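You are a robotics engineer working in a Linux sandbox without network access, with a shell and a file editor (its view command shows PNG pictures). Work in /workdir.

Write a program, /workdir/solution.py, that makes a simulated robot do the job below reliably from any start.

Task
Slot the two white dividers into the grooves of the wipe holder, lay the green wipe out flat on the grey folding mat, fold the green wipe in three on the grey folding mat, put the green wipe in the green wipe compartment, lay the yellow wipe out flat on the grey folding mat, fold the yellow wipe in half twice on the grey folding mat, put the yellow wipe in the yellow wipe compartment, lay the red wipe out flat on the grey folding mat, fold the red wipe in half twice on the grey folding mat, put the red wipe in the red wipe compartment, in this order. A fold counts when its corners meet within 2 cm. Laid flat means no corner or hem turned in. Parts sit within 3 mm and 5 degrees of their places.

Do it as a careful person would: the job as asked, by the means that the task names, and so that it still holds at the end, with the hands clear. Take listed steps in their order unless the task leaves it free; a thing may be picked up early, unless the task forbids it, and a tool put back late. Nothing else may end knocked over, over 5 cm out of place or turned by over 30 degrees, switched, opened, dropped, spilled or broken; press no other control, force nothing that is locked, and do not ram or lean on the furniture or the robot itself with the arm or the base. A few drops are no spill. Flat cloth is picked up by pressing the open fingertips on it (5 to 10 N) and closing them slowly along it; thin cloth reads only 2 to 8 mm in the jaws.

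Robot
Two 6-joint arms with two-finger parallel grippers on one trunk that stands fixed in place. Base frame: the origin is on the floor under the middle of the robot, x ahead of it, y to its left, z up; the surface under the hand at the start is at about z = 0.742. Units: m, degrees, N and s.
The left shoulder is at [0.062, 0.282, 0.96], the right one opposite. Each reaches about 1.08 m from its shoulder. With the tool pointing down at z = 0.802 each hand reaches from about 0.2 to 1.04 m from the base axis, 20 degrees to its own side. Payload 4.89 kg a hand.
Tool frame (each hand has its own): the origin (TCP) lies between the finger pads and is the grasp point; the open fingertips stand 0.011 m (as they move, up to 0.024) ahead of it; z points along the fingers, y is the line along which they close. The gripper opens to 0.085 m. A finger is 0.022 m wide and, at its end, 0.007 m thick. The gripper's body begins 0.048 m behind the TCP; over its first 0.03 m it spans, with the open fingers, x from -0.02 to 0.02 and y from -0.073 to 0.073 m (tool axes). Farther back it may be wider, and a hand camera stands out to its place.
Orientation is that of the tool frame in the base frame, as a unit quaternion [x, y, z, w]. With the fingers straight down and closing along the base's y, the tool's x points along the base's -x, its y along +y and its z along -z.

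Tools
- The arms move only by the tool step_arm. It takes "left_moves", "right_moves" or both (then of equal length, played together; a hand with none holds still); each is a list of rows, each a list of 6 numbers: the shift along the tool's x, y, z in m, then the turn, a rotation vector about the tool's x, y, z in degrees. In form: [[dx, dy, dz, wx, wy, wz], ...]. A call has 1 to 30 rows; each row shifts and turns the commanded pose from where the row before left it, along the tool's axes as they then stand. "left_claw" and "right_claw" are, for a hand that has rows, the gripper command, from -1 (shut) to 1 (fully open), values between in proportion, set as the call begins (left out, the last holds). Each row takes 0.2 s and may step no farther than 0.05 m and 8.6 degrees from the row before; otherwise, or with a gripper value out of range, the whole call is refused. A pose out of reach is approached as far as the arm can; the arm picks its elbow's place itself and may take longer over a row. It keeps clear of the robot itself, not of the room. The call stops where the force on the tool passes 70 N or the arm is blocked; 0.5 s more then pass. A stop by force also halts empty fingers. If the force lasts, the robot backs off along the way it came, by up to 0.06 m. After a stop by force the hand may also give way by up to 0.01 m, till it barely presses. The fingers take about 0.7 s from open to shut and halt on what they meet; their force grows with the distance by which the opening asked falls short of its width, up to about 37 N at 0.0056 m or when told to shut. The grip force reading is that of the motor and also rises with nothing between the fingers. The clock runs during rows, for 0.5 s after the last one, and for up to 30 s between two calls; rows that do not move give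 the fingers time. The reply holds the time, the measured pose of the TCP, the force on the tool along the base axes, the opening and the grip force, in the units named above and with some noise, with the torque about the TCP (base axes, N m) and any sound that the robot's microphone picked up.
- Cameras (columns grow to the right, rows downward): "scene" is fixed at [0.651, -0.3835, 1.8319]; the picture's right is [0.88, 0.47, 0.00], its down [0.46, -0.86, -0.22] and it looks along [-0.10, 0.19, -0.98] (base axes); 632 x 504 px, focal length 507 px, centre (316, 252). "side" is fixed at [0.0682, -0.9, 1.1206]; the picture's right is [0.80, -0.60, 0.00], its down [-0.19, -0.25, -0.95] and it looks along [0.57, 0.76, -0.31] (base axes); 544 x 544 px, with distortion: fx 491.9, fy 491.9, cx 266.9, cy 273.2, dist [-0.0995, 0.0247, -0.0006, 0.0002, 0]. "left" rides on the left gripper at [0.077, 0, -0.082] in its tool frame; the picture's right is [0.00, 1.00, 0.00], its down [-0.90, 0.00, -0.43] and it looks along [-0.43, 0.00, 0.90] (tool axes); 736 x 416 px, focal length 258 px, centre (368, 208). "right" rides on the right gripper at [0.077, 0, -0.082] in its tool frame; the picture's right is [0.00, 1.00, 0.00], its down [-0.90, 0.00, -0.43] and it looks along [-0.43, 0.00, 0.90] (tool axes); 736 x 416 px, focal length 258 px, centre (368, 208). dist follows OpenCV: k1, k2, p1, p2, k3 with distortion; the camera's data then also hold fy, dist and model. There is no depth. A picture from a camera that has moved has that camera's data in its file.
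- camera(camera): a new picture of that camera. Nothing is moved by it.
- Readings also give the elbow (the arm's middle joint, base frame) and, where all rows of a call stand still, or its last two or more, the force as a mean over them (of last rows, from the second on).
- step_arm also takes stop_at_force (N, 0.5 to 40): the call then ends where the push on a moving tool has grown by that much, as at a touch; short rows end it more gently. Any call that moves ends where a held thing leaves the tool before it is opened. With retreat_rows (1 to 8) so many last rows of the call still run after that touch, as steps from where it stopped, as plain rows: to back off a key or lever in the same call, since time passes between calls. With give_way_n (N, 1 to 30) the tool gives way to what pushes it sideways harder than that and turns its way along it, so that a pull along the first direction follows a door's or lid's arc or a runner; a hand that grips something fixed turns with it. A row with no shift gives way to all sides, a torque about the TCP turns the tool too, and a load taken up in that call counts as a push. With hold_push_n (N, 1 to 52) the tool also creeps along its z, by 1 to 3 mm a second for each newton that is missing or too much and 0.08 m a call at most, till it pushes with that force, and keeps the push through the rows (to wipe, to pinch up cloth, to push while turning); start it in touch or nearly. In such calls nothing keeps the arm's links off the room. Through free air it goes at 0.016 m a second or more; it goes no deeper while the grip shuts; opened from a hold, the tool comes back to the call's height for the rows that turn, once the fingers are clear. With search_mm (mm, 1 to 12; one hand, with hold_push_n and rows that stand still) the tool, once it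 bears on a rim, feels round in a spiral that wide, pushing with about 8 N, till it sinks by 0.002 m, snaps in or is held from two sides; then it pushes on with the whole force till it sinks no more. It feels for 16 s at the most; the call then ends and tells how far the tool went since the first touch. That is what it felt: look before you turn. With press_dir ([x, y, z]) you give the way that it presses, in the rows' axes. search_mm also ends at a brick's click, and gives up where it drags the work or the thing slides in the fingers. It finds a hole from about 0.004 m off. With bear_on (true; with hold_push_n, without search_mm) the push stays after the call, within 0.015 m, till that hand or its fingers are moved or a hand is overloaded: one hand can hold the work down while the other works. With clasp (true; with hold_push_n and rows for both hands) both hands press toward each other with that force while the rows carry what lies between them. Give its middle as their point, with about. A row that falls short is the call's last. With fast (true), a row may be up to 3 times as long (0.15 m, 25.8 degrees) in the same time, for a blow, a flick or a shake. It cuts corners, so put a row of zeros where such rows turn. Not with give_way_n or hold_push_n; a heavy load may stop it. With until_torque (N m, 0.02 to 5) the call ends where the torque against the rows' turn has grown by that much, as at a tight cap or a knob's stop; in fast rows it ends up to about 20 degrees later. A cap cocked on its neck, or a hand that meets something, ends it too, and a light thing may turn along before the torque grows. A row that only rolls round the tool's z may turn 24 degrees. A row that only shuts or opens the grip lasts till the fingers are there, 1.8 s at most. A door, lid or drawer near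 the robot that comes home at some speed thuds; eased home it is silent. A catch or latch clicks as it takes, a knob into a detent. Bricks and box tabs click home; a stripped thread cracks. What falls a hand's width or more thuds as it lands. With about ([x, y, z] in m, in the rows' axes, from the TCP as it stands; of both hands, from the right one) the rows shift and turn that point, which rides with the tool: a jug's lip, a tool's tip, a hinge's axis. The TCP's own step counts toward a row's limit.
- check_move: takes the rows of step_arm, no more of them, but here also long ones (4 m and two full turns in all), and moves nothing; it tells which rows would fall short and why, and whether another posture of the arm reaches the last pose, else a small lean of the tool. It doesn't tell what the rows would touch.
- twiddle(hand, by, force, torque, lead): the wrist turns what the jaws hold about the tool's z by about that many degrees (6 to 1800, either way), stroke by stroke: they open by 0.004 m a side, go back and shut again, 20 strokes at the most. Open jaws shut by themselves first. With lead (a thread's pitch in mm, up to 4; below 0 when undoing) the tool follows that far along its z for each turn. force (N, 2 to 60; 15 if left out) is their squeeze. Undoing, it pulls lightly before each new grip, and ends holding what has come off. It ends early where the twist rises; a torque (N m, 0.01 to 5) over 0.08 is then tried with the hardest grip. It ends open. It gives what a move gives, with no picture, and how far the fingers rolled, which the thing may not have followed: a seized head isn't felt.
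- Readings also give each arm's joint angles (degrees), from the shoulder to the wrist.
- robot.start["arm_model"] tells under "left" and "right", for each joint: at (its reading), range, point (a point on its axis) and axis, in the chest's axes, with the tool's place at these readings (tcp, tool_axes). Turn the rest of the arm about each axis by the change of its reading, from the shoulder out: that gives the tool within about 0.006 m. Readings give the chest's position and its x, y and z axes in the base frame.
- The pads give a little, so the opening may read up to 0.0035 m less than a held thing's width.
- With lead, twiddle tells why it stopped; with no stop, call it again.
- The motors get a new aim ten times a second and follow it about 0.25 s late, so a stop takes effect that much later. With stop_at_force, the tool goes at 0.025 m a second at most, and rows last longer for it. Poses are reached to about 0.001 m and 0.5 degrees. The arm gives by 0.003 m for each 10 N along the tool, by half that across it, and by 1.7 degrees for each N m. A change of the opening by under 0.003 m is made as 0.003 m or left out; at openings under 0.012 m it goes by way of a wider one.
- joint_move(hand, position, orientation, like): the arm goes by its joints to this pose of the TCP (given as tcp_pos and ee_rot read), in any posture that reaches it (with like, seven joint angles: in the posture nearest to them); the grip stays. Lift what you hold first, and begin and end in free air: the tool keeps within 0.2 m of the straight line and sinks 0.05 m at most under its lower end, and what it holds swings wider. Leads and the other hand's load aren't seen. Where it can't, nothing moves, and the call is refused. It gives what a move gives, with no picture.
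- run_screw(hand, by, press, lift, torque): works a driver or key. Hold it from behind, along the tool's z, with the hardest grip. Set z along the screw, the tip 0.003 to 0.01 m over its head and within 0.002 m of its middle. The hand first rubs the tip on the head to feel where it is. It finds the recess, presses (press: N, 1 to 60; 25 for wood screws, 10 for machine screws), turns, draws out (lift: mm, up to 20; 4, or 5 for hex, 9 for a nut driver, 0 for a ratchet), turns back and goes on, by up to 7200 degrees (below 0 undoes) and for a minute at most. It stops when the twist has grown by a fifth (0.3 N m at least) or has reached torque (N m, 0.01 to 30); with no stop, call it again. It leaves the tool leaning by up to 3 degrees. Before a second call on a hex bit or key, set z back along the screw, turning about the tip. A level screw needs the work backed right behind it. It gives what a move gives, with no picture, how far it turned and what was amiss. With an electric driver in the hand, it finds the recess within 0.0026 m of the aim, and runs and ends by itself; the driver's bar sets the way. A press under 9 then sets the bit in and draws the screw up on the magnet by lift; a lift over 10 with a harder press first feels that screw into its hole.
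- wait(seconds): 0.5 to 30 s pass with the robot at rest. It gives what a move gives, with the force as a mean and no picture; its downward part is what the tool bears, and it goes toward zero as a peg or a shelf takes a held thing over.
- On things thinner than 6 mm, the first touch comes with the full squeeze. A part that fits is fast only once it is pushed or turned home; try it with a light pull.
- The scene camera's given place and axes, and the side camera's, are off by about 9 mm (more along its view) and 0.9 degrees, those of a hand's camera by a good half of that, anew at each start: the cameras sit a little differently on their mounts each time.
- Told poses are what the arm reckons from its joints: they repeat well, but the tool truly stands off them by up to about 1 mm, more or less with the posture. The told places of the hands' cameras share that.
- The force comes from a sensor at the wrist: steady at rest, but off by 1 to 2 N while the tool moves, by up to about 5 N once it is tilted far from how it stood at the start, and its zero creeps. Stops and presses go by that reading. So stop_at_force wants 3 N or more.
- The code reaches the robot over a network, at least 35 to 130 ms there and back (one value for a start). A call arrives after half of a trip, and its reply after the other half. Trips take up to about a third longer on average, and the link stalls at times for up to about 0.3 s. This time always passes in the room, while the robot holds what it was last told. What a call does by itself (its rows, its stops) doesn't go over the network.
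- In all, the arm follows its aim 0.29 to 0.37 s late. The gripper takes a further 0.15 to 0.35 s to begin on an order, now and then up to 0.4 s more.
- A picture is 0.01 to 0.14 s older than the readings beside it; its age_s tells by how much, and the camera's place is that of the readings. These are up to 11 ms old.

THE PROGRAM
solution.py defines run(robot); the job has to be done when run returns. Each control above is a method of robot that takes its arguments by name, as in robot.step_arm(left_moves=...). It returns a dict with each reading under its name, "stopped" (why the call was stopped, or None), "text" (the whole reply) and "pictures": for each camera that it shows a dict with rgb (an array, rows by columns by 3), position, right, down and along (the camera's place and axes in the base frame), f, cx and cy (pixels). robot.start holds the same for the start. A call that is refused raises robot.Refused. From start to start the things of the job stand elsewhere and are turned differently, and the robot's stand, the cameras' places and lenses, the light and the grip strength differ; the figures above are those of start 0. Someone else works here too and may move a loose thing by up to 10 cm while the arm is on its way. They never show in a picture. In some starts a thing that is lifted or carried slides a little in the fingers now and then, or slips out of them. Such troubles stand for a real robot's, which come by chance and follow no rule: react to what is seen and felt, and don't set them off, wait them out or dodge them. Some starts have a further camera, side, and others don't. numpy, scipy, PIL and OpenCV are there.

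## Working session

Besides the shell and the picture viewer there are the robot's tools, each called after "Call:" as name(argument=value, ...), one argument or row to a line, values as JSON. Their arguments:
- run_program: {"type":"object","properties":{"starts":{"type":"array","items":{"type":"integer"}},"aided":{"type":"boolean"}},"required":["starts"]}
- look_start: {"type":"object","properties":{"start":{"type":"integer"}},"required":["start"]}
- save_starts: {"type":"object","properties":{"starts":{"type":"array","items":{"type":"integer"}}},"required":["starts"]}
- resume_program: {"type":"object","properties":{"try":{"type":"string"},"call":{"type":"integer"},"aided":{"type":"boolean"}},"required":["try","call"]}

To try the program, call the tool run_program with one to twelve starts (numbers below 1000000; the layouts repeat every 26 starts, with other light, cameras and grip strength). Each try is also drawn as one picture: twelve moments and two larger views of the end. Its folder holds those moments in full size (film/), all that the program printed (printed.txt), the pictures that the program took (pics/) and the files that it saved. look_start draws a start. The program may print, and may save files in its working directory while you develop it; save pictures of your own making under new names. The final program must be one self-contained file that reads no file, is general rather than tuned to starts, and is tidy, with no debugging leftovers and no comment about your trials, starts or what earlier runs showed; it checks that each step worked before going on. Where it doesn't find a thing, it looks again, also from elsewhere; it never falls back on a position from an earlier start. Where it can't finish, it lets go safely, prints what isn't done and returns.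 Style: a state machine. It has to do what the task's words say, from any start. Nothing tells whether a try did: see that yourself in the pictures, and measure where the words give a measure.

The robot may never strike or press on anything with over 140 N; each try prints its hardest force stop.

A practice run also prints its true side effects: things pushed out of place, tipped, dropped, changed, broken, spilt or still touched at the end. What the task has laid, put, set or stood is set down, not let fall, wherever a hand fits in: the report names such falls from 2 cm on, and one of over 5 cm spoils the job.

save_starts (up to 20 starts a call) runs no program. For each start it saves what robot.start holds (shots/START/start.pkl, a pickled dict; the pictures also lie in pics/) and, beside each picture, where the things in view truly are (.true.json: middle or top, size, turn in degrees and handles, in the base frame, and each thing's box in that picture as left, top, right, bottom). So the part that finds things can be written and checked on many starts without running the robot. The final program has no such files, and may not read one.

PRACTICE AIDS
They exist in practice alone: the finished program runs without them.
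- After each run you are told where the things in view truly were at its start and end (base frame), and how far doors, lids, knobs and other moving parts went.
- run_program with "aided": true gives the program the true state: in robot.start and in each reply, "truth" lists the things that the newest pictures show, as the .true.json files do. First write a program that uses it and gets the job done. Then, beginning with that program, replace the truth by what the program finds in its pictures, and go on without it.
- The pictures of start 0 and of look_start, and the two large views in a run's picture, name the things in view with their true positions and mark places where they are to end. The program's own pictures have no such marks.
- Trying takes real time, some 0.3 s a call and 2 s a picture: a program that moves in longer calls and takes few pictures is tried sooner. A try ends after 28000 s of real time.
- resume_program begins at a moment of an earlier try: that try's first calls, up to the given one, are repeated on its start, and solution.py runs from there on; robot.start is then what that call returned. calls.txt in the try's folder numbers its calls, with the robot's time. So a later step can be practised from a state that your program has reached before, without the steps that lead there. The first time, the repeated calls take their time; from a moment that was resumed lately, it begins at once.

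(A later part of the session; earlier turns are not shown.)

Call:
run_program(
  starts=[3,12,13,4,6,20,7,11,10,5,23,49],
  aided=true,
)

```text
start 3: the program ran to its end; ended at 156 s after 87 calls; force stops 0; side effects: none; picture: runs/124_start3/film.png
truly, at the start (base frame, m): white divider middle [0.851, -0.365, 0.78], turned -90.0 degrees; white divider middle [0.895, -0.365, 0.78], turned -90.0 degrees; green wipe middle [0.965, 0.05, 0.755], its own corners [[0.987, 0.089, 0.741], [0.927, 0.143, 0.749], [0.958, -0.041, 0.741], [1.034, -0.049, 0.743]], 30% lying open; grey folding mat top [0.638, -0.005, 0.741], turned -90.0 degrees; green wipe compartment top [0.744, -0.373, 0.744], turned -90.0 degrees; yellow wipe middle [0.571, 0.346, 0.757], its own corners [[0.56, 0.313, 0.741], [0.637, 0.269, 0.752], [0.578, 0.431, 0.741], [0.498, 0.413, 0.741]], 34% lying open; yellow wipe compartment top [0.582, -0.287, 0.744], turned -90.0 degrees; red wipe middle [0.848, 0.358, 0.757], its own corners [[0.817, 0.393, 0.741], [0.754, 0.327, 0.765], [0.925, 0.272, 0.741], [0.938, 0.363, 0.741]], 29% lying open; red wipe compartment top [0.582, -0.459, 0.744], turned -90.0 degrees
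truly, at the end (base frame, m): white divider middle [0.851, -0.365, 0.78], turned -90.0 degrees; white divider middle [0.895, -0.365, 0.78], turned -90.0 degrees; green wipe middle [0.965, 0.05, 0.755], its own corners [[0.987, 0.089, 0.741], [0.927, 0.143, 0.749], [0.958, -0.041, 0.741], [1.034, -0.049, 0.743]], 30% lying open; grey folding mat top [0.638, -0.005, 0.741], turned -90.0 degrees; green wipe compartment top [0.744, -0.373, 0.744], turned -90.0 degrees; yellow wipe middle [0.567, 0.063, 0.744], its own corners [[0.427, -0.01, 0.737], [0.697, -0.004, 0.756], [0.715, 0.019, 0.742], [0.444, -0.008, 0.74]], 51% lying open; yellow wipe compartment top [0.582, -0.287, 0.744], turned -90.0 degrees; red wipe middle [0.848, 0.358, 0.757], its own corners [[0.817, 0.393, 0.741], [0.754, 0.327, 0.765], [0.925, 0.272, 0.741], [0.938, 0.363, 0.741]], 29% lying open; red wipe compartment top [0.582, -0.459, 0.744], turned -90.0 degrees
take corner: the wipe does not overhang the table as it should
Not done: the yellow wipe

start 12: the program ran to its end; ended at 227 s after 136 calls; force stops 0; side effects: none; picture: runs/124_start12/film.png
truly, at the start (base frame, m): white divider middle [0.801, -0.465, 0.78], turned -90.0 degrees; white divider middle [0.845, -0.465, 0.78], turned -90.0 degrees; green wipe middle [0.867, -0.039, 0.754], its own corners [[0.888, 0.01, 0.743], [0.821, 0.057, 0.749], [0.807, -0.134, 0.741], [0.923, -0.116, 0.741]], 39% lying open; grey folding mat top [0.588, -0.105, 0.741], turned -90.0 degrees; green wipe compartment top [0.694, -0.473, 0.744], turned -90.0 degrees; yellow wipe middle [0.526, 0.202, 0.757], its own corners [[0.503, 0.173, 0.742], [0.561, 0.104, 0.761], [0.592, 0.272, 0.741], [0.49, 0.306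, 0.741]], 36% lying open; yellow wipe compartment top [0.532, -0.387, 0.744], turned -90.0 degrees; red wipe middle [0.819, 0.264, 0.756], its own corners [[0.78, 0.291, 0.741], [0.719, 0.223, 0.761], [0.906, 0.253, 0.741], [0.862, 0.34, 0.743]], 27% lying open; red wipe compartment top [0.532, -0.559, 0.744], turned -90.0 degrees
truly, at the end (base frame, m): white divider middle [0.801, -0.465, 0.78], turned -90.0 degrees; white divider middle [0.845, -0.465, 0.78], turned -90.0 degrees; green wipe middle [0.867, -0.039, 0.754], its own corners [[0.888, 0.01, 0.743], [0.821, 0.057, 0.749], [0.807, -0.134, 0.741], [0.923, -0.116, 0.741]], 39% lying open; grey folding mat top [0.588, -0.105, 0.741], turned -90.0 degrees; green wipe compartment top [0.694, -0.473, 0.744], turned -90.0 degrees; yellow wipe middle [0.585, -0.044, 0.746], its own corners [[0.653, -0.108, 0.748], [0.654, -0.104, 0.75], [0.652, -0.105, 0.754], [0.65, -0.108, 0.742]], 26% lying open; yellow wipe compartment top [0.532, -0.387, 0.744], turned -90.0 degrees; red wipe middle [0.819, 0.264, 0.756], its own corners [[0.78, 0.291, 0.741], [0.719, 0.223, 0.761], [0.906, 0.253, 0.741], [0.862, 0.34, 0.743]], 27% lying open; red wipe compartment top [0.532, -0.559, 0.744], turned -90.0 degrees
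spread: the pinch did not catch the wipe
Not done: the yellow wipe

start 13: the program ran to its end; ended at 171 s after 97 calls; force stops 0; side effects: none; picture: runs/124_start13/film.png
truly, at the start (base frame, m): white divider middle [0.851, -0.365, 0.78], turned -90.0 degrees; white divider middle [0.895, -0.365, 0.78], turned -90.0 degrees; green wipe middle [0.964, 0.059, 0.756], its own corners [[0.984, 0.099, 0.741], [0.918, 0.156, 0.759], [0.938, -0.032, 0.741], [1.025, -0.014, 0.742]], 30% lying open; grey folding mat top [0.638, -0.005, 0.741], turned -90.0 degrees; green wipe compartment top [0.744, -0.373, 0.744], turned -90.0 degrees; yellow wipe middle [0.556, 0.337, 0.755], its own corners [[0.548, 0.317, 0.741], [0.569, 0.24, 0.752], [0.619, 0.416, 0.743], [0.536, 0.446, 0.743]], 30% lying open; yellow wipe compartment top [0.582, -0.287, 0.744], turned -90.0 degrees; red wipe middle [0.824, 0.386, 0.755], its own corners [[0.784, 0.403, 0.741], [0.725, 0.345, 0.749], [0.911, 0.363, 0.741], [0.922, 0.486, 0.741]], 37% lying open; red wipe compartment top [0.582, -0.459, 0.744], turned -90.0 degrees
truly, at the end (base frame, m): white divider middle [0.851, -0.365, 0.78], turned -90.0 degrees; white divider middle [0.895, -0.365, 0.78], turned -90.0 degrees; green wipe middle [0.964, 0.059, 0.756], its own corners [[0.984, 0.099, 0.741], [0.918, 0.156, 0.759], [0.938, -0.032, 0.741], [1.025, -0.014, 0.742]], 30% lying open; grey folding mat top [0.638, -0.005, 0.741], turned -90.0 degrees; green wipe compartment top [0.744, -0.373, 0.744], turned -90.0 degrees; yellow wipe middle [0.638, 0.057, 0.746], its own corners [[0.705, -0.008, 0.749], [0.706, 0.0, 0.751], [0.703, -0.001, 0.758], [0.703, -0.009, 0.742]], 25% lying open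; yellow wipe compartment top [0.582, -0.287, 0.744], turned -90.0 degrees; red wipe middle [0.824, 0.386, 0.755], its own corners [[0.784, 0.403, 0.741], [0.725, 0.345, 0.749], [0.911, 0.363, 0.741], [0.922, 0.486, 0.741]], 37% lying open; red wipe compartment top [0.582, -0.459, 0.744], turned -90.0 degrees
Not done: the yellow wipe

start 4: the program ran to its end; ended at 279 s after 162 calls; force stops 0; side effects: none; picture: runs/124_start4/film.png
truly, at the start (base frame, m): white divider middle [0.851, -0.365, 0.78], turned -90.0 degrees; white divider middle [0.895, -0.365, 0.78], turned -90.0 degrees; green wipe middle [0.926, 0.122, 0.756], its own corners [[0.944, 0.152, 0.741], [0.904, 0.22, 0.745], [0.907, 0.028, 0.741], [1.003, 0.082, 0.743]], 28% lying open; grey folding mat top [0.638, -0.005, 0.741], turned -90.0 degrees; green wipe compartment top [0.744, -0.373, 0.744], turned -90.0 degrees; yellow wipe middle [0.618, 0.359, 0.757], its own corners [[0.591, 0.321, 0.741], [0.641, 0.243, 0.759], [0.625, 0.437, 0.741], [0.573, 0.446, 0.741]], 35% lying open; yellow wipe compartment top [0.582, -0.287, 0.744], turned -90.0 degrees; red wipe middle [0.82, 0.34, 0.755], its own corners [[0.782, 0.363, 0.741], [0.72, 0.293, 0.756], [0.91, 0.3, 0.741], [0.919, 0.416, 0.742]], 33% lying open; red wipe compartment top [0.582, -0.459, 0.744], turned -90.0 degrees
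truly, at the end (base frame, m): white divider middle [0.851, -0.365, 0.78], turned -90.0 degrees; white divider middle [0.895, -0.365, 0.78], turned -90.0 degrees; green wipe middle [0.926, 0.122, 0.756], its own corners [[0.944, 0.152, 0.741], [0.904, 0.22, 0.745], [0.907, 0.028, 0.741], [1.003, 0.082, 0.743]], 28% lying open; grey folding mat top [0.638, -0.005, 0.741], turned -90.0 degrees; green wipe compartment top [0.744, -0.373, 0.744], turned -90.0 degrees; yellow wipe middle [0.636, 0.057, 0.746], its own corners [[0.704, -0.002, 0.757], [0.7, -0.009, 0.742], [0.701, -0.009, 0.748], [0.704, 0.0, 0.756]], 25% lying open; yellow wipe compartment top [0.582, -0.287, 0.744], turned -90.0 degrees; red wipe middle [0.82, 0.34, 0.755], its own corners [[0.782, 0.363, 0.741], [0.72, 0.293, 0.756], [0.91, 0.3, 0.741], [0.919, 0.416, 0.742]], 33% lying open; red wipe compartment top [0.582, -0.459, 0.744], turned -90.0 degrees
Not done: the yellow wipe

start 6: the program ran to its end; ended at 241 s after 142 calls; force stops 0; side effects: none; picture: runs/124_start6/film.png
truly, at the start (base frame, m): white divider middle [0.751, -0.465, 0.78], turned -90.0 degrees; white divider middle [0.795, -0.465, 0.78], turned -90.0 degrees; green wipe middle [0.838, 0.014, 0.756], its own corners [[0.86, 0.069, 0.741], [0.805, 0.122, 0.761], [0.812, -0.073, 0.741], [0.88, -0.089, 0.741]], 32% lying open; grey folding mat top [0.538, -0.105, 0.741], turned -90.0 degrees; green wipe compartment top [0.644, -0.473, 0.744], turned -90.0 degrees; yellow wipe middle [0.466, 0.312, 0.755], its own corners [[0.467, 0.275, 0.741], [0.517, 0.207, 0.755], [0.465, 0.385, 0.741], [0.363, 0.395, 0.741]], 39% lying open; yellow wipe compartment top [0.482, -0.387, 0.744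], turned -90.0 degrees; red wipe middle [0.72, 0.24, 0.755], its own corners [[0.682, 0.263, 0.741], [0.62, 0.193, 0.756], [0.81, 0.2, 0.741], [0.819, 0.316, 0.742]], 33% lying open; red wipe compartment top [0.482, -0.559, 0.744], turned -90.0 degrees
truly, at the end (base frame, m): white divider middle [0.751, -0.465, 0.78], turned -90.0 degrees; white divider middle [0.795, -0.465, 0.78], turned -90.0 degrees; green wipe middle [0.838, 0.014, 0.756], its own corners [[0.86, 0.069, 0.741], [0.805, 0.122, 0.761], [0.812, -0.073, 0.741], [0.88, -0.089, 0.741]], 32% lying open; grey folding mat top [0.538, -0.105, 0.741], turned -90.0 degrees; green wipe compartment top [0.644, -0.473, 0.744], turned -90.0 degrees; yellow wipe middle [0.534, -0.046, 0.747], its own corners [[0.599, -0.107, 0.756], [0.603, -0.107, 0.745], [0.602, -0.109, 0.744], [0.587, -0.101, 0.758]], 27% lying open; yellow wipe compartment top [0.482, -0.387, 0.744], turned -90.0 degrees; red wipe middle [0.72, 0.24, 0.755], its own corners [[0.682, 0.263, 0.741], [0.62, 0.193, 0.756], [0.81, 0.2, 0.741], [0.819, 0.316, 0.742]], 33% lying open; red wipe compartment top [0.482, -0.559, 0.744], turned -90.0 degrees
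Not done: the yellow wipe

start 20: the program ran to its end; ended at 162 s after 97 calls; force stops 0; side effects: none; picture: runs/124_start20/film.png
truly, at the start (base frame, m): white divider middle [0.851, -0.415, 0.78], turned -90.0 degrees; white divider middle [0.895, -0.415, 0.78], turned -90.0 degrees; green wipe middle [0.915, -0.017, 0.754], its own corners [[0.944, 0.027, 0.741], [0.885, 0.09, 0.754], [0.862, -0.102, 0.741], [0.984, -0.143, 0.746]], 39% lying open; grey folding mat top [0.638, -0.055, 0.741], turned -90.0 degrees; green wipe compartment top [0.744, -0.423, 0.744], turned -90.0 degrees; yellow wipe middle [0.544, 0.304, 0.754], its own corners [[0.526, 0.243, 0.741], [0.607, 0.211, 0.768], [0.585, 0.398, 0.741], [0.439, 0.376, 0.738]], 38% lying open; yellow wipe compartment top [0.582, -0.337, 0.744], turned -90.0 degrees; red wipe middle [0.85, 0.342, 0.756], its own corners [[0.798, 0.355, 0.741], [0.774, 0.264, 0.761], [0.947, 0.309, 0.741], [0.916, 0.466, 0.744]], 38% lying open; red wipe compartment top [0.582, -0.509, 0.744], turned -90.0 degrees
truly, at the end (base frame, m): white divider middle [0.851, -0.415, 0.78], turned -90.0 degrees; white divider middle [0.895, -0.415, 0.78], turned -90.0 degrees; green wipe middle [0.915, -0.017, 0.754], its own corners [[0.944, 0.027, 0.741], [0.885, 0.09, 0.754], [0.862, -0.102, 0.741], [0.984, -0.143, 0.746]], 39% lying open; grey folding mat top [0.638, -0.055, 0.741], turned -90.0 degrees; green wipe compartment top [0.744, -0.423, 0.744], turned -90.0 degrees; yellow wipe middle [0.634, 0.004, 0.746], its own corners [[0.701, -0.06, 0.749], [0.695, -0.061, 0.751], [0.691, -0.062, 0.76], [0.703, -0.06, 0.742]], 27% lying open; yellow wipe compartment top [0.582,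 -0.337, 0.744], turned -90.0 degrees; red wipe middle [0.85, 0.342, 0.756], its own corners [[0.798, 0.355, 0.741], [0.774, 0.264, 0.761], [0.947, 0.309, 0.741], [0.916, 0.466, 0.744]], 38% lying open; red wipe compartment top [0.582, -0.509, 0.744], turned -90.0 degrees
Not done: the yellow wipe

start 7: the program ran to its end; ended at 165 s after 95 calls; force stops 0; side effects: none; picture: runs/124_start7/film.png
truly, at the start (base frame, m): white divider middle [0.851, -0.415, 0.78], turned -90.0 degrees; white divider middle [0.895, -0.415, 0.78], turned -90.0 degrees; green wipe middle [0.907, 0.023, 0.755], its own corners [[0.93, 0.065, 0.741], [0.858, 0.117, 0.767], [0.851, -0.068, 0.741], [0.956, -0.08, 0.743]], 30% lying open; grey folding mat top [0.638, -0.055, 0.741], turned -90.0 degrees; green wipe compartment top [0.744, -0.423, 0.744], turned -90.0 degrees; yellow wipe middle [0.571, 0.302, 0.757], its own corners [[0.551, 0.259, 0.741], [0.622, 0.212, 0.751], [0.58, 0.39, 0.742], [0.523, 0.387, 0.741]], 32% lying open; yellow wipe compartment top [0.582, -0.337, 0.744], turned -90.0 degrees; red wipe middle [0.816, 0.343, 0.756], its own corners [[0.774, 0.365, 0.741], [0.72, 0.298, 0.755], [0.907, 0.298, 0.741], [0.914, 0.45, 0.743]], 37% lying open; red wipe compartment top [0.582, -0.509, 0.744], turned -90.0 degrees
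truly, at the end (base frame, m): white divider middle [0.851, -0.415, 0.78], turned -90.0 degrees; white divider middle [0.895, -0.415, 0.78], turned -90.0 degrees; green wipe middle [0.907, 0.023, 0.755], its own corners [[0.93, 0.065, 0.741], [0.858, 0.117, 0.767], [0.851, -0.068, 0.741], [0.956, -0.08, 0.743]], 30% lying open; grey folding mat top [0.638, -0.055, 0.741], turned -90.0 degrees; green wipe compartment top [0.744, -0.423, 0.744], turned -90.0 degrees; yellow wipe middle [0.633, 0.004, 0.746], its own corners [[0.698, -0.063, 0.755], [0.699, -0.059, 0.754], [0.699, -0.061, 0.75], [0.701, -0.059, 0.742]], 26% lying open; yellow wipe compartment top [0.582, -0.337, 0.744], turned -90.0 degrees; red wipe middle [0.816, 0.343, 0.756], its own corners [[0.774, 0.365, 0.741], [0.72, 0.298, 0.755], [0.907, 0.298, 0.741], [0.914, 0.45, 0.743]], 37% lying open; red wipe compartment top [0.582, -0.509, 0.744], turned -90.0 degrees
Not done: the yellow wipe

start 11: the program ran to its end; ended at 169 s after 96 calls; force stops 0; side effects: none; picture: runs/124_start11/film.png
truly, at the start (base frame, m): white divider middle [0.851, -0.365, 0.78], turned -90.0 degrees; white divider middle [0.895, -0.365, 0.78], turned -90.0 degrees; green wipe middle [0.932, 0.068, 0.755], its own corners [[0.946, 0.103, 0.741], [0.894, 0.162, 0.76], [0.898, -0.029, 0.741], [0.989, -0.034, 0.743]], 31% lying open; grey folding mat top [0.638, -0.005, 0.741], turned -90.0 degrees; green wipe compartment top [0.744, -0.373, 0.744], turned -90.0 degrees; yellow wipe middle [0.579, 0.386, 0.755], its own corners [[0.579, 0.351, 0.741], [0.646, 0.303, 0.752], [0.558, 0.46, 0.741], [0.542, 0.462, 0.741]], 30% lying open; yellow wipe compartment top [0.582, -0.287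, 0.744], turned -90.0 degrees; red wipe middle [0.831, 0.383, 0.755], its own corners [[0.794, 0.396, 0.741], [0.75, 0.308, 0.763], [0.939, 0.324, 0.741], [0.92, 0.485, 0.743]], 35% lying open; red wipe compartment top [0.582, -0.459, 0.744], turned -90.0 degrees
truly, at the end (base frame, m): white divider middle [0.851, -0.365, 0.78], turned -90.0 degrees; white divider middle [0.895, -0.365, 0.78], turned -90.0 degrees; green wipe middle [0.932, 0.068, 0.755], its own corners [[0.946, 0.103, 0.741], [0.894, 0.162, 0.76], [0.898, -0.029, 0.741], [0.989, -0.034, 0.743]], 31% lying open; grey folding mat top [0.638, -0.005, 0.741], turned -90.0 degrees; green wipe compartment top [0.744, -0.373, 0.744], turned -90.0 degrees; yellow wipe middle [0.634, 0.056, 0.746], its own corners [[0.7, -0.006, 0.747], [0.692, -0.006, 0.758], [0.702, -0.004, 0.751], [0.7, -0.008, 0.75]], 26% lying open; yellow wipe compartment top [0.582, -0.287, 0.744], turned -90.0 degrees; red wipe middle [0.831, 0.383, 0.755], its own corners [[0.794, 0.396, 0.741], [0.75, 0.308, 0.763], [0.939, 0.324, 0.741], [0.92, 0.485, 0.743]], 35% lying open; red wipe compartment top [0.582, -0.459, 0.744], turned -90.0 degrees
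Not done: the yellow wipe

start 10: the program ran to its end; ended at 130 s after 77 calls; force stops 0; side effects: none; picture: runs/124_start10/film.png
truly, at the start (base frame, m): white divider middle [0.701, -0.315, 0.78], turned -90.0 degrees; white divider middle [0.745, -0.315, 0.78], turned -90.0 degrees; green wipe middle [0.745, 0.155, 0.755], its own corners [[0.745, 0.205, 0.741], [0.684, 0.24, 0.758], [0.688, 0.06, 0.741], [0.82, 0.063, 0.743]], 31% lying open; grey folding mat top [0.488, 0.045, 0.741], turned -90.0 degrees; green wipe compartment top [0.594, -0.323, 0.744], turned -90.0 degrees; yellow wipe middle [0.446, 0.356, 0.756], its own corners [[0.436, 0.321, 0.741], [0.494, 0.266, 0.748], [0.474, 0.457, 0.741], [0.403, 0.438, 0.741]], 33% lying open; yellow wipe compartment top [0.432, -0.237, 0.744], turned -90.0 degrees; red wipe middle [0.67, 0.39, 0.755], its own corners [[0.632, 0.413, 0.741], [0.57, 0.343, 0.756], [0.76, 0.35, 0.741], [0.769, 0.466, 0.742]], 33% lying open; red wipe compartment top [0.432, -0.409, 0.744], turned -90.0 degrees
truly, at the end (base frame, m): white divider middle [0.701, -0.315, 0.78], turned -90.0 degrees; white divider middle [0.745, -0.315, 0.78], turned -90.0 degrees; green wipe middle [0.745, 0.156, 0.755], its own corners [[0.744, 0.205, 0.741], [0.685, 0.241, 0.758], [0.688, 0.06, 0.741], [0.82, 0.063, 0.743]], 31% lying open; grey folding mat top [0.488, 0.045, 0.741], turned -90.0 degrees; green wipe compartment top [0.594, -0.323, 0.744], turned -90.0 degrees; yellow wipe middle [0.484, 0.021, 0.746], its own corners [[0.55, -0.043, 0.747], [0.55, -0.035, 0.755], [0.555, -0.036, 0.755], [0.547, -0.043, 0.752]], 26% lying open; yellow wipe compartment top [0.432, -0.237, 0.744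], turned -90.0 degrees; red wipe middle [0.67, 0.391, 0.755], its own corners [[0.632, 0.413, 0.741], [0.562, 0.36, 0.758], [0.76, 0.35, 0.741], [0.769, 0.466, 0.742]], 33% lying open; red wipe compartment top [0.432, -0.409, 0.744], turned -90.0 degrees
Not done: the yellow wipe

start 5: the program ran to its end; ended at 185 s after 110 calls; force stops 0; side effects: none; picture: runs/124_start5/film.png
truly, at the start (base frame, m): white divider middle [0.801, -0.365, 0.78], turned -90.0 degrees; white divider middle [0.845, -0.365, 0.78], turned -90.0 degrees; green wipe middle [0.883, 0.09, 0.757], its own corners [[0.896, 0.126, 0.741], [0.83, 0.182, 0.761], [0.881, -0.026, 0.75], [0.893, 0.008, 0.741]], 28% lying open; grey folding mat top [0.588, -0.005, 0.741], turned -90.0 degrees; green wipe compartment top [0.694, -0.373, 0.744], turned -90.0 degrees; yellow wipe middle [0.545, 0.321, 0.755], its own corners [[0.543, 0.292, 0.741], [0.601, 0.228, 0.755], [0.515, 0.383, 0.743], [0.524, 0.403, 0.741]], 26% lying open; yellow wipe compartment top [0.532, -0.287, 0.744], turned -90.0 degrees; red wipe middle [0.814, 0.385, 0.754], its own corners [[0.773, 0.41, 0.741], [0.715, 0.346, 0.751], [0.909, 0.335, 0.741], [0.929, 0.454, 0.743]], 33% lying open; red wipe compartment top [0.532, -0.459, 0.744], turned -90.0 degrees
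truly, at the end (base frame, m): white divider middle [0.801, -0.365, 0.78], turned -90.0 degrees; white divider middle [0.845, -0.365, 0.78], turned -90.0 degrees; green wipe middle [0.883, 0.09, 0.757], its own corners [[0.896, 0.126, 0.741], [0.83, 0.182, 0.761], [0.881, -0.026, 0.75], [0.893, 0.008, 0.741]], 28% lying open; grey folding mat top [0.588, -0.005, 0.741], turned -90.0 degrees; green wipe compartment top [0.694, -0.373, 0.744], turned -90.0 degrees; yellow wipe middle [0.545, 0.321, 0.755], its own corners [[0.543, 0.292, 0.741], [0.601, 0.228, 0.755], [0.515, 0.383, 0.743], [0.524, 0.403, 0.741]], 26% lying open; yellow wipe compartment top [0.532, -0.287, 0.744], turned -90.0 degrees; red wipe middle [0.591, 0.063, 0.746], its own corners [[0.659, 0.001, 0.742], [0.661, 0.009, 0.746], [0.666, 0.002, 0.747], [0.657, 0.0, 0.752]], 26% lying open; red wipe compartment top [0.532, -0.459, 0.744], turned -90.0 degrees
Not done: the red wipe

start 23: the program ran to its end; ended at 150 s after 93 calls; force stops 0; side effects: none; picture: runs/124_start23/film.png
truly, at the start (base frame, m): white divider middle [0.751, -0.465, 0.78], turned -90.0 degrees; white divider middle [0.795, -0.465, 0.78], turned -90.0 degrees; green wipe middle [0.848, 0.019, 0.757], its own corners [[0.874, 0.054, 0.741], [0.816, 0.109, 0.757], [0.859, -0.016, 0.741], [0.899, -0.078, 0.743]], 25% lying open; grey folding mat top [0.538, -0.105, 0.741], turned -90.0 degrees; green wipe compartment top [0.644, -0.473, 0.744], turned -90.0 degrees; yellow wipe middle [0.479, 0.278, 0.757], its own corners [[0.471, 0.247, 0.741], [0.559, 0.216, 0.751], [0.514, 0.382, 0.741], [0.384, 0.355, 0.741]], 33% lying open; yellow wipe compartment top [0.482, -0.387, 0.744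], turned -90.0 degrees; red wipe middle [0.72, 0.24, 0.755], its own corners [[0.682, 0.263, 0.741], [0.62, 0.193, 0.756], [0.81, 0.2, 0.741], [0.819, 0.316, 0.742]], 33% lying open; red wipe compartment top [0.482, -0.559, 0.744], turned -90.0 degrees
truly, at the end (base frame, m): white divider middle [0.751, -0.465, 0.78], turned -90.0 degrees; white divider middle [0.795, -0.465, 0.78], turned -90.0 degrees; green wipe middle [0.848, 0.019, 0.757], its own corners [[0.874, 0.054, 0.741], [0.816, 0.109, 0.757], [0.859, -0.016, 0.741], [0.899, -0.078, 0.743]], 25% lying open; grey folding mat top [0.538, -0.105, 0.741], turned -90.0 degrees; green wipe compartment top [0.644, -0.473, 0.744], turned -90.0 degrees; yellow wipe middle [0.479, 0.278, 0.757], its own corners [[0.471, 0.247, 0.741], [0.559, 0.216, 0.751], [0.514, 0.382, 0.741], [0.384, 0.355, 0.741]], 33% lying open; yellow wipe compartment top [0.482, -0.387, 0.744], turned -90.0 degrees; red wipe middle [0.536, -0.046, 0.746], its own corners [[0.605, -0.107, 0.75], [0.606, -0.105, 0.743], [0.604, -0.108, 0.742], [0.598, -0.11, 0.757]], 25% lying open; red wipe compartment top [0.482, -0.559, 0.744], turned -90.0 degrees
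Not done: the red wipe

start 49: the program ran to its end; ended at 153 s after 95 calls; force stops 0; side effects: none; picture: runs/124_start49/film.png
truly, at the start (base frame, m): white divider middle [0.751, -0.465, 0.78], turned -90.0 degrees; white divider middle [0.795, -0.465, 0.78], turned -90.0 degrees; green wipe middle [0.848, 0.02, 0.757], its own corners [[0.874, 0.055, 0.741], [0.815, 0.109, 0.757], [0.859, -0.016, 0.741], [0.899, -0.077, 0.743]], 25% lying open; grey folding mat top [0.538, -0.105, 0.741], turned -90.0 degrees; green wipe compartment top [0.644, -0.473, 0.744], turned -90.0 degrees; yellow wipe middle [0.479, 0.278, 0.757], its own corners [[0.471, 0.247, 0.741], [0.559, 0.216, 0.751], [0.514, 0.382, 0.741], [0.384, 0.355, 0.741]], 33% lying open; yellow wipe compartment top [0.482, -0.387, 0.744], turned -90.0 degrees; red wipe middle [0.72, 0.241, 0.755], its own corners [[0.682, 0.263, 0.741], [0.62, 0.193, 0.756], [0.81, 0.201, 0.741], [0.819, 0.317, 0.742]], 33% lying open; red wipe compartment top [0.482, -0.559, 0.744], turned -90.0 degrees
truly, at the end (base frame, m): white divider middle [0.751, -0.465, 0.78], turned -90.0 degrees; white divider middle [0.795, -0.465, 0.78], turned -90.0 degrees; green wipe middle [0.848, 0.02, 0.757], its own corners [[0.874, 0.055, 0.741], [0.815, 0.109, 0.757], [0.859, -0.016, 0.741], [0.899, -0.077, 0.743]], 25% lying open; grey folding mat top [0.538, -0.105, 0.741], turned -90.0 degrees; green wipe compartment top [0.644, -0.473, 0.744], turned -90.0 degrees; yellow wipe middle [0.479, 0.278, 0.757], its own corners [[0.471, 0.247, 0.741], [0.559, 0.216, 0.751], [0.514, 0.382, 0.741], [0.384, 0.355, 0.741]], 33% lying open; yellow wipe compartment top [0.482, -0.387,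 0.744], turned -90.0 degrees; red wipe middle [0.541, -0.044, 0.746], its own corners [[0.616, -0.108, 0.755], [0.604, -0.106, 0.744], [0.605, -0.107, 0.742], [0.604, -0.108, 0.755]], 26% lying open; red wipe compartment top [0.482, -0.559, 0.744], turned -90.0 degrees
Not done: the red wipe
```

```bash
cd /workdir; python3 dev/sq.py 124 3 12 13 4 6 20 7 11 10 5 23 49; grep -h 'lean' runs/124_start*/log.txt | cut -c9- | tr '\n' ';'
```

```text
3 y z-2,-1 o8 FAIL:the wipe does not overhang the
12 y z-11,1 o24 f1.9 
  y z-9,-7 o24 f2.4 lo 5/12 [-1,0,1 1,0,7 0,3,13 2,4,9]
13 y z-9,4 o19 f2.4 lo 9/17 [-1,0,1 1,0,8 -1,7,17 2,8,10]
4 y z-10,-8 o23 f2.3 lo 9/17 [0,0,1 0,0,7 3,7,16 3,9,15]
6 y z-13,-13 o21 f2.5 lo 17/22 [0,-1,3 0,1,4 -3,1,15 -15,7,17]
20 y z-16,-3 o24 f2.3 lo 12/21 [1,0,1 -1,0,8 -11,-2,19 -7,-1,10]
7 y z-17,-12 o25 f2.7 lo 5/13 [1,1,1 -1,-1,9 -2,-3,14 -1,1,13]
11 y z-11,8 o25 f2.9 lo 10/13 [0,1,6 0,-1,9 -8,1,17 2,3,10]
10 y z-15,-12 o20 f2.3 lo 10/11 [1,0,6 -1,0,11 6,7,14 1,8,14]
5 r z5,7 o14 f2.3 lo 9/11 [-1,-4,1 1,4,5 -3,-5,11 6,-3,6]
23 r z0,6 o20 f2.5 lo 9/16 [-1,-1,1 1,1,2 -7,-3,16 0,0,9]
49 r z11,11 o18 f2.4 lo 12/17 [0,0,1 0,0,3 11,-1,14 0,-1,14]
lean 25;lean 45 roll 172;lean 20;lean 30 roll 176;lean 45;lean 45 roll 160;lean 20;lean 25 roll 176;lean 30;lean 35 roll 170;lean 45;lean 45 roll 160;lean 20;lean 20;lean 25 roll 176;lean 45;lean 45 roll 160;lean 30;lean 35 roll 176;lean 45;lean 45 roll 160;lean 30;lean 35 roll 170;
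```

```bash
cd /workdir; ls; ls src dev; wc -l src/*.py; cat build.sh; cat src/a_head.py src/dbg.py src/b_motion.py
```

```text
__pycache__
build.sh
dev
old
pics
runs
shots
solution.py
src
start0
tmp
dev:
b3.sh
base0.py
brief.sh
closeups.py
common.py
div.py
e1.py
e10.py
e11.py
e12.py
e13.py
e14.py
e15.py
e16.py
e17.py
e18.py
e19.py
e2.py
e20.py
e21.py
e22.py
e23.py
e24.py
e25.py
e26.py
e27.py
e28.py
e29.py
e3.py
e30.py
e31.py
e32.py
e33.py
e34.py
e35.py
e36.py
e37.py
e38.py
e4.py
e40.py
e5.py
e6.py
e7.py
e8.py
e9.py
f1.py
f2.py
f3.py
f4.py
folds.py
full.py
guard.py
hems.py
lab0.py
lab1.py
lab2.py
last.sh
lastn.sh
load.py
mont.py
one.py
ph.py
pick.py
plan.py
r2.py
res.sh
restore.py
ridges.py
snaps.py
sq.py
stage2.py
strip.py
tents.py
tops.py
trace.py
x3.py
x_common.py
xp.py
xv.py

src:
a_head.py
b_motion.py
c_camera.py
d_survey.py
dbg.py
e_cell.py
f_dividers.py
g_shape.py
h_cloth.py
i_flat.py
j_fold.py
k_job.py
   53 src/a_head.py
  183 src/b_motion.py
  113 src/c_camera.py
  161 src/d_survey.py
   73 src/dbg.py
  115 src/e_cell.py
  164 src/f_dividers.py
  133 src/g_shape.py
  214 src/h_cloth.py
  202 src/i_flat.py
  287 src/j_fold.py
  190 src/k_job.py
 1888 total
#!/bin/bash
# usage: build.sh files...
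cat src/a_head.py src/dbg.py src/b_motion.py "$@" > solution.py && python3 -m py_compile solution.py
"""Slots two dividers into a wipe holder, then flattens, folds and stows three wipes."""
from collections import Counter
from dataclasses import dataclass, replace
from enum import Enum, auto

import cv2
import numpy as np
from scipy import ndimage
from scipy.optimize import least_squares
from scipy.spatial.transform import Rotation

HANDS = ("left", "right")
SIDE = {"left": 1.0, "right": -1.0}
OTHER = {"left": "right", "right": "left"}
UP = np.array([0.0, 0.0, 1.0])


class StepFailed(Exception):
    """A step did not give the result that it should."""


def unit(v):
    v = np.asarray(v, float)
    return v / max(np.linalg.norm(v), 1e-9)


def dist(a, b):
    return float(np.linalg.norm(np.asarray(a) - np.asarray(b)))


def perp(v):
    return np.array([-v[1], v[0]])


def cross(a, b):
    return a[0] * b[1] - a[1] * b[0]


def heading(v):
    return float(np.degrees(np.arctan2(v[1], v[0])))


def toward(degrees):
    return np.array([np.cos(np.radians(degrees)), np.sin(np.radians(degrees))])


def wrap(degrees, period=360.0):
    return (degrees + period / 2) % period - period / 2


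def at(xy, z):
    return np.array([xy[0], xy[1], z], float)


import time, pickle, os, sys, json  #DBG
np.set_printoptions(precision=4, suppress=True, linewidth=200)
T0 = time.time()
def log(*a):
    with open('log.txt', 'a') as f: print(f'[{time.time()-T0:5.0f}]', *a, file=f)
NCALL = [0]
def dbg_move(arms, part, t_real, t_sim, options):
    L = arms.reading
    for t in L.get('truth') or []:
        if t['name'].endswith('wipe'): TRUTH[t['name']] = t
    s = ' '.join(f"{h[0]} {L[h+'_tcp_pos']} e{1000*dist(L[h+'_tcp_pos'],part[h][-1].pos):.0f} F{L[h+'_force']} o{L[h+'_opening']}" for h in part)
    extra = [l for l in L['text'].split('\n') if not (l.startswith(('t:', 'left_', 'right_', 'chest', 'truth')) or 'joints allow' in l)]
    log(f"  t={L['t']:.1f} ({L['t']-t_sim:.1f}s, real {time.time()-t_real:.1f})", s, options or '', (L['stopped'] or '')[:110], [e[:200] for e in extra if not L['stopped'] or e[:30] not in L['stopped']] or '')
def truth_of(reply, name):
    return [t for t in (reply.get('truth') or []) if t['name'] == name]
def save_img(name, rgb):
    cv2.imwrite(name + '.jpg', np.ascontiguousarray(rgb[..., ::-1]), [cv2.IMWRITE_JPEG_QUALITY, 92])
def save_pkl(name, obj):
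    pickle.dump(obj, open(name + '.pkl', 'wb'))
TRUTH = {}
NLOOK = [0]
def dbg_look(cell, view, reply):
    NLOOK[0] += 1
    TRUTH.pop('white divider', None)
    for t in reply.get('truth') or []:
        if t['name'] == 'white divider': TRUTH.setdefault(t['name'], []).append(t)
        else: TRUTH[t['name']] = t
    pic = dict(view.picture); pic['rgb'] = np.asarray(reply['pictures'][view.name]['rgb'])
    save_pkl(f'look{NLOOK[0]:03d}_{view.name}', {'pic': pic, 'name': view.name, 'error': cell.errors[view.name], 'gains': cell.gains[view.name], 'truth': dict(TRUTH), 'mat': cell.mat and (cell.mat.origin, cell.mat.turn), 'holder': cell.holder and (cell.holder.origin, cell.holder.turn), 't': cell.arms.reading['t']})
    log('look', NLOOK[0], view.name)
def dbg_wipe(cell, colour, tag):
    t = TRUTH.get(colour + ' wipe')
    if t:
        c = np.array(t['own_corners'])
        log('TRUTH', tag, colour, 'open', t['lies_open'], 'top', t['top_z'], 'sides', [round(dist(c[i], c[(i+1) % 4]), 3) for i in range(4)], (c - at(cell.mat.origin, 0.741)).round(3).tolist())
def guarded(f):
    def g(robot):
        try: f(robot)
        except Exception:
            import traceback; log(traceback.format_exc()); print('EXC', traceback.format_exc()[-200:])
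    return g
NSNAP = [0]
def snap(robot, hand, crop=True):
    p = np.asarray(robot.camera(camera=hand)['pictures'][hand]['rgb']); NSNAP[0] += 1
    save_img(f'snap{NSNAP[0]:02d}', p[110:340, 208:528] if crop is True else p[crop] if crop else p)
P = dict(tug=0.006, aside=0.003, over=0.025, slide=0.3, sbite=0.045, hem=0.018, inn=0.005, up=0.014, bite=-0.005, kplace=0.003, klean=55.0, nlean=45.0, nmid=0.024, syaw=90.0, ply=1.5, place=0.0, hold=0.018, looks=60, redo=True, push3=15.0, gfar=0.005, glean=45, iron_below=35, first=0.004, inside=0.016, roll=24.0, rub=5.0, in_left=0.014, farlean=-0.01, both=0.0, least=0.0034, drag=0.011, scoop=0.010, least4=0.002, lean1=45, snaps=False, ropen=0.045, rpush=7.0, rlast=0.013, rstages=3, film='', gbite=0.037, tents=False)
def start_number():
    try: return int(os.getcwd().split('start')[-1])
    except ValueError: return 0
def dbg_fold(cell, colour, tag):
    t = TRUTH.get(colour + ' wipe')
    if not t: return
    c = 1000 * (np.array(t['own_corners']) - at(cell.mat.origin, 0.741))
    d = c[:, None] - c[None]; d2 = np.linalg.norm(d[..., :2], axis=-1); d3 = np.linalg.norm(d, axis=-1)
    near = (d2 < 45)
    log('TRUE', tag, colour[0], t['lies_open'], ' '.join('%.0f,%.0f,%.0f' % tuple(p) for p in c), 'max2d %.0f 3d %.0f' % (d2[near].max(), d3[near].max()) if near.sum() > 4 else '')
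def dbg_hang(cloth, hand, tag):
    tip = cloth.arms.measured(hand).tip
    for t in cloth.arms.reading.get('truth') or []:
        if t['name'].endswith('wipe') and t['name'][:-5] == P.get('colour'):
            log('HANG', tag, ' '.join('%.0f,%.0f,%.0f' % tuple(p) for p in 1000 * (np.array(t['own_corners']) - tip)))
def dbg_now(cell, colour, tag):
    for t in cell.arms.reading.get('truth') or []:
        if t['name'].endswith('wipe'): TRUTH[t['name']] = t
    dbg_fold(cell, colour, tag)
def dbg_stage(cloth, grips):
    R = cloth.arms.reading
    log('STAGE', ' '.join('%s o%.0f F%.0f T%.2f' % (h[0], 1000 * R[h + '_opening'], R[h + '_force'][2], np.array(R[h + '_torque'])[:2] @ toward(g.yaw)) for h, g in grips.items()))
    for h, g in grips.items():
        if P.get('tents') and isinstance(g, Ridge) and 0.020 < R[h + '_opening'] < 0.039:
            v = cloth.cell.look(h); log('TENT', h, NLOOK[0], round(1000 * R[h + '_opening']), json.dumps([*np.round(g.middle, 4), round(g.yaw, 1), g.lean]))
        if h[0] in P['film']: snap(cloth.cell.robot, h)

# ---------------------------------------------------------------- arms

FULL_OPENING = 0.085
TIP = 0.024                 # fingertips ahead of the TCP with the jaws nearly shut
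FINGER = 0.007              # thickness of a fingertip
TOOL_LENGTH = 0.242         # wrist centre to TCP
WRIST_LINK = 0.100
WRIST_OFFSET = 0.134        # wrist centre beside the plane of the arm
ARM_SPAN = 0.812            # upper arm and forearm, almost stretched
MOST_ROLL = 172.0           # of the last joint


@dataclass(frozen=True)
class Pose:
    """A TCP pose. The hand camera faces along `yaw`; `lean` is the horizontal
    direction in which the fingers point, its length their angle from the vertical."""
    pos: np.ndarray
    yaw: float = 0.0
    lean: tuple = (0.0, 0.0)

    @property
    def axes(self):
        tilt = Rotation.from_rotvec([self.lean[1], -self.lean[0], 0.0], degrees=True)
        turn = Rotation.from_euler("z", self.yaw, degrees=True)
        return (tilt * turn).as_matrix() @ np.diag([-1.0, 1.0, -1.0])

    @property
    def tip(self):
        return self.pos + TIP * self.axes[:, 2]

    @staticmethod
    def with_tip(tip, yaw=0.0, lean=(0.0, 0.0)):
        pose = Pose(np.asarray(tip, float), yaw, tuple(lean))
        return pose.shifted(-TIP * pose.axes[:, 2])

    @staticmethod
    def from_axes(pos, axes, near_yaw):
        z = axes[:, 2]
        lean = unit(z[:2]) * np.degrees(np.arccos(np.clip(-z[2], -1, 1)))
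        turn = Pose(pos, 0.0, lean).axes.T @ axes
        yaw = -np.degrees(np.arctan2(turn[1, 0], turn[0, 0]))
        return Pose(np.array(pos, float), near_yaw + wrap(yaw - near_yaw), tuple(lean))

    def shifted(self, by):
        return replace(self, pos=self.pos + np.asarray(by, float))

    def raised(self, by):
        return self.shifted(by * UP)

    def at_height(self, z):
        return replace(self, pos=at(self.pos, z))

    def blend(self, other, t):
        lean = (1 - t) * np.asarray(self.lean) + t * np.asarray(other.lean)
        return Pose((1 - t) * self.pos + t * other.pos, (1 - t) * self.yaw + t * other.yaw, tuple(lean))

    def angle_to(self, other):
        halves = [self.blend(other, t).axes for t in (0.0, 0.05, 0.95, 1.0)]
        return float(max(20 * np.degrees(Rotation.from_matrix(a.T @ b).magnitude()) for a, b in (halves[:2], halves[2:])))


def eased(poses, rows):
    if rows == 1:
        return poses
    table = np.array([[*p.pos, p.yaw, *p.lean] for p in poses])
    table = np.pad(table, ((rows - 1, rows - 1), (0, 0)), mode="edge")
    means = np.lib.stride_tricks.sliding_window_view(table, rows, axis=0).mean(axis=-1)
    return [Pose(m[:3], m[3], tuple(m[4:])) for m in means]


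def claw_for(opening):
    return float(np.clip(2 * opening / FULL_OPENING - 1, -1, 1))


class Arms:
    """Turns paths of poses into step_arm calls and keeps track of the commanded poses."""

    def __init__(self, robot):
        self.robot = robot
        self.reading = robot.start
        chest = np.array(robot.start["chest position"])
        self.shoulder = {h: chest + robot.start["arm_model"][h]["point"][0] for h in HANDS}
        self.aim = {h: self.measured(h) for h in HANDS}

    def measured(self, hand):
        axes = Rotation.from_quat(self.reading[hand + "_ee_rot"]).as_matrix()
        joints = self.reading[hand + "_joint angles"]
        return Pose.from_axes(self.reading[hand + "_tcp_pos"], axes, SIDE[hand] * (joints[-1] - joints[0]))

    def opening(self, hand):
        return self.reading[hand + "_opening"]

    def force(self, hand):
        return np.array(self.reading.get(hand + "_mean force", self.reading[hand + "_force"]))

    def posture(self, hand, pose):
        """The distance from the shoulder to the end of the forearm, and the angle of the last joint."""
        x, _, z = pose.axes.T
        centre = pose.pos - TOOL_LENGTH * z
        out = (centre - self.shoulder[hand])[:2]
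        azimuth = heading(out) + SIDE[hand] * np.degrees(np.arcsin(min(1.0, WRIST_OFFSET / np.linalg.norm(out))))
        normal = at(perp(toward(azimuth)), 0.0)
        link = unit(np.cross(z, normal))
        forearm_end = centre - WRIST_LINK * link + SIDE[hand] * WRIST_OFFSET * normal
        roll, upright_roll = np.degrees(np.arctan2(np.cross(link, x) @ z, -link @ x)), pose.yaw - azimuth
        return dist(forearm_end, self.shoulder[hand]), upright_roll + wrap(roll - upright_roll)

    def spare_reach(self, hand, pose):
        """How far the pose is inside the arm's reach (m); below zero it is out of reach."""
        span, roll = self.posture(hand, pose)
        return min(ARM_SPAN - span, span - 0.17, (MOST_ROLL - abs(roll)) / 100)

    def within_reach(self, hand, pose, level=False, spare=0.012):
        """The pose, leaned outward about the fingertips as far as the reach asks for.
        With `level` it leans only about the closing line, so both fingertips stay equally high."""
        out = unit((pose.pos - self.shoulder[hand])[:2])
        if level:
            out = toward(pose.yaw) * np.sign(out @ toward(pose.yaw))
        tries = [Pose.with_tip(pose.tip, pose.yaw, np.asarray(pose.lean) + angle * out) for angle in range(0, 46, 3)]
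        fitting = [p for p in tries if self.spare_reach(hand, p) >= spare]
        return fitting[0] if fitting else max(tries, key=lambda p: self.spare_reach(hand, p))

    def move(self, paths, step=0.048, opening=None, rest=0, ease=1, **options):
        """Leads one or both hands through their poses; returns why it was stopped, or None.
        `ease` spreads each change of speed over so many rows, which keeps a hanging cloth from swinging."""
        paths = {h: [p] if isinstance(p, Pose) else list(p) for h, p in paths.items()}
        turn_step = 24.0 if options.get("fast") else 8.3
        poses = {h: [self.aim[h]] for h in paths}
        for goals in zip(*paths.values()):
            legs = [(h, poses[h][-1], goal) for h, goal in zip(paths, goals)]
            count = max(max(dist(a.pos, b.pos) / step, a.angle_to(b) / turn_step) for _, a, b in legs)
            count = max(1, int(np.ceil(count)))
            for h, a, b in legs:
                poses[h] += [a.blend(b, k / count) for k in range(1, count + 1)]
        for h in paths:
            poses[h] = eased(poses[h], ease) + [poses[h][-1]] * rest
        total = len(next(iter(poses.values()))) - 1
        for first in range(0, total, 30):
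            part = {h: poses[h][first:first + 31] for h in paths}
            call = {h + "_moves": [self._row(a, b) for a, b in zip(p, p[1:])] for h, p in part.items()}
            if opening is not None:
                call.update({h + "_claw": claw_for(opening) for h in paths})
            t_real, t_sim = time.time(), self.reading["t"]  #DBG
            self.reading = self.robot.step_arm(**call, **options)
            dbg_move(self, part, t_real, t_sim, options)  #DBG
            for h in paths:
                self._track(h, part[h][-1], pressing=bool(options.keys() & {"hold_push_n", "stop_at_force"}))
            if self.reading["stopped"]:
                return self.reading["stopped"]
        return None

    def would_meet(self, goals):
        """Whether the arms would be in each other's way with the hands at these poses."""
        if len(goals) < 2:
            return False
        over = {h: self.within_reach(h, goal.raised(0.1)) for h, goal in goals.items()}
        paths = {h: [self.aim[h].blend(over[h], t) for t in (0.0, 0.25, 0.5, 0.75, 1.0)] + [goals[h]] for h in goals}
        reply = self.robot.check_move(**{h + "_moves": [self._row(a, b) for a, b in zip(p, p[1:])] for h, p in paths.items()})
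        log('CHECK', reply['text'][:200])  #DBG
        return "other arm" in reply["text"]

    def grip(self, hands, opening, rest=0, **options):
        return self.move({h: self.aim[h] for h in hands}, opening=opening, rest=rest, **options)

    def wait(self, seconds):
        self.reading = self.robot.wait(seconds=seconds)

    def _track(self, hand, wanted, pressing):
        """Where the arm did not get to its aim, the robot goes on from where the tool stands."""
        actual = self.measured(hand)
        if pressing:
            along = actual.axes[:, 2]
            actual = actual.shifted(0.0003 * max(0.0, -self.force(hand) @ along) * along)
        arrived = dist(actual.pos, wanted.pos) < 0.0012 and actual.angle_to(wanted) < 0.7
        self.aim[hand] = wanted if arrived else actual

    @staticmethod
    def _row(a, b):
        shift = a.axes.T @ (b.pos - a.pos)
        turn = Rotation.from_matrix(a.axes.T @ b.axes).as_rotvec(degrees=True)
        return [round(float(v), 6) for v in (*shift, *turn)]
```

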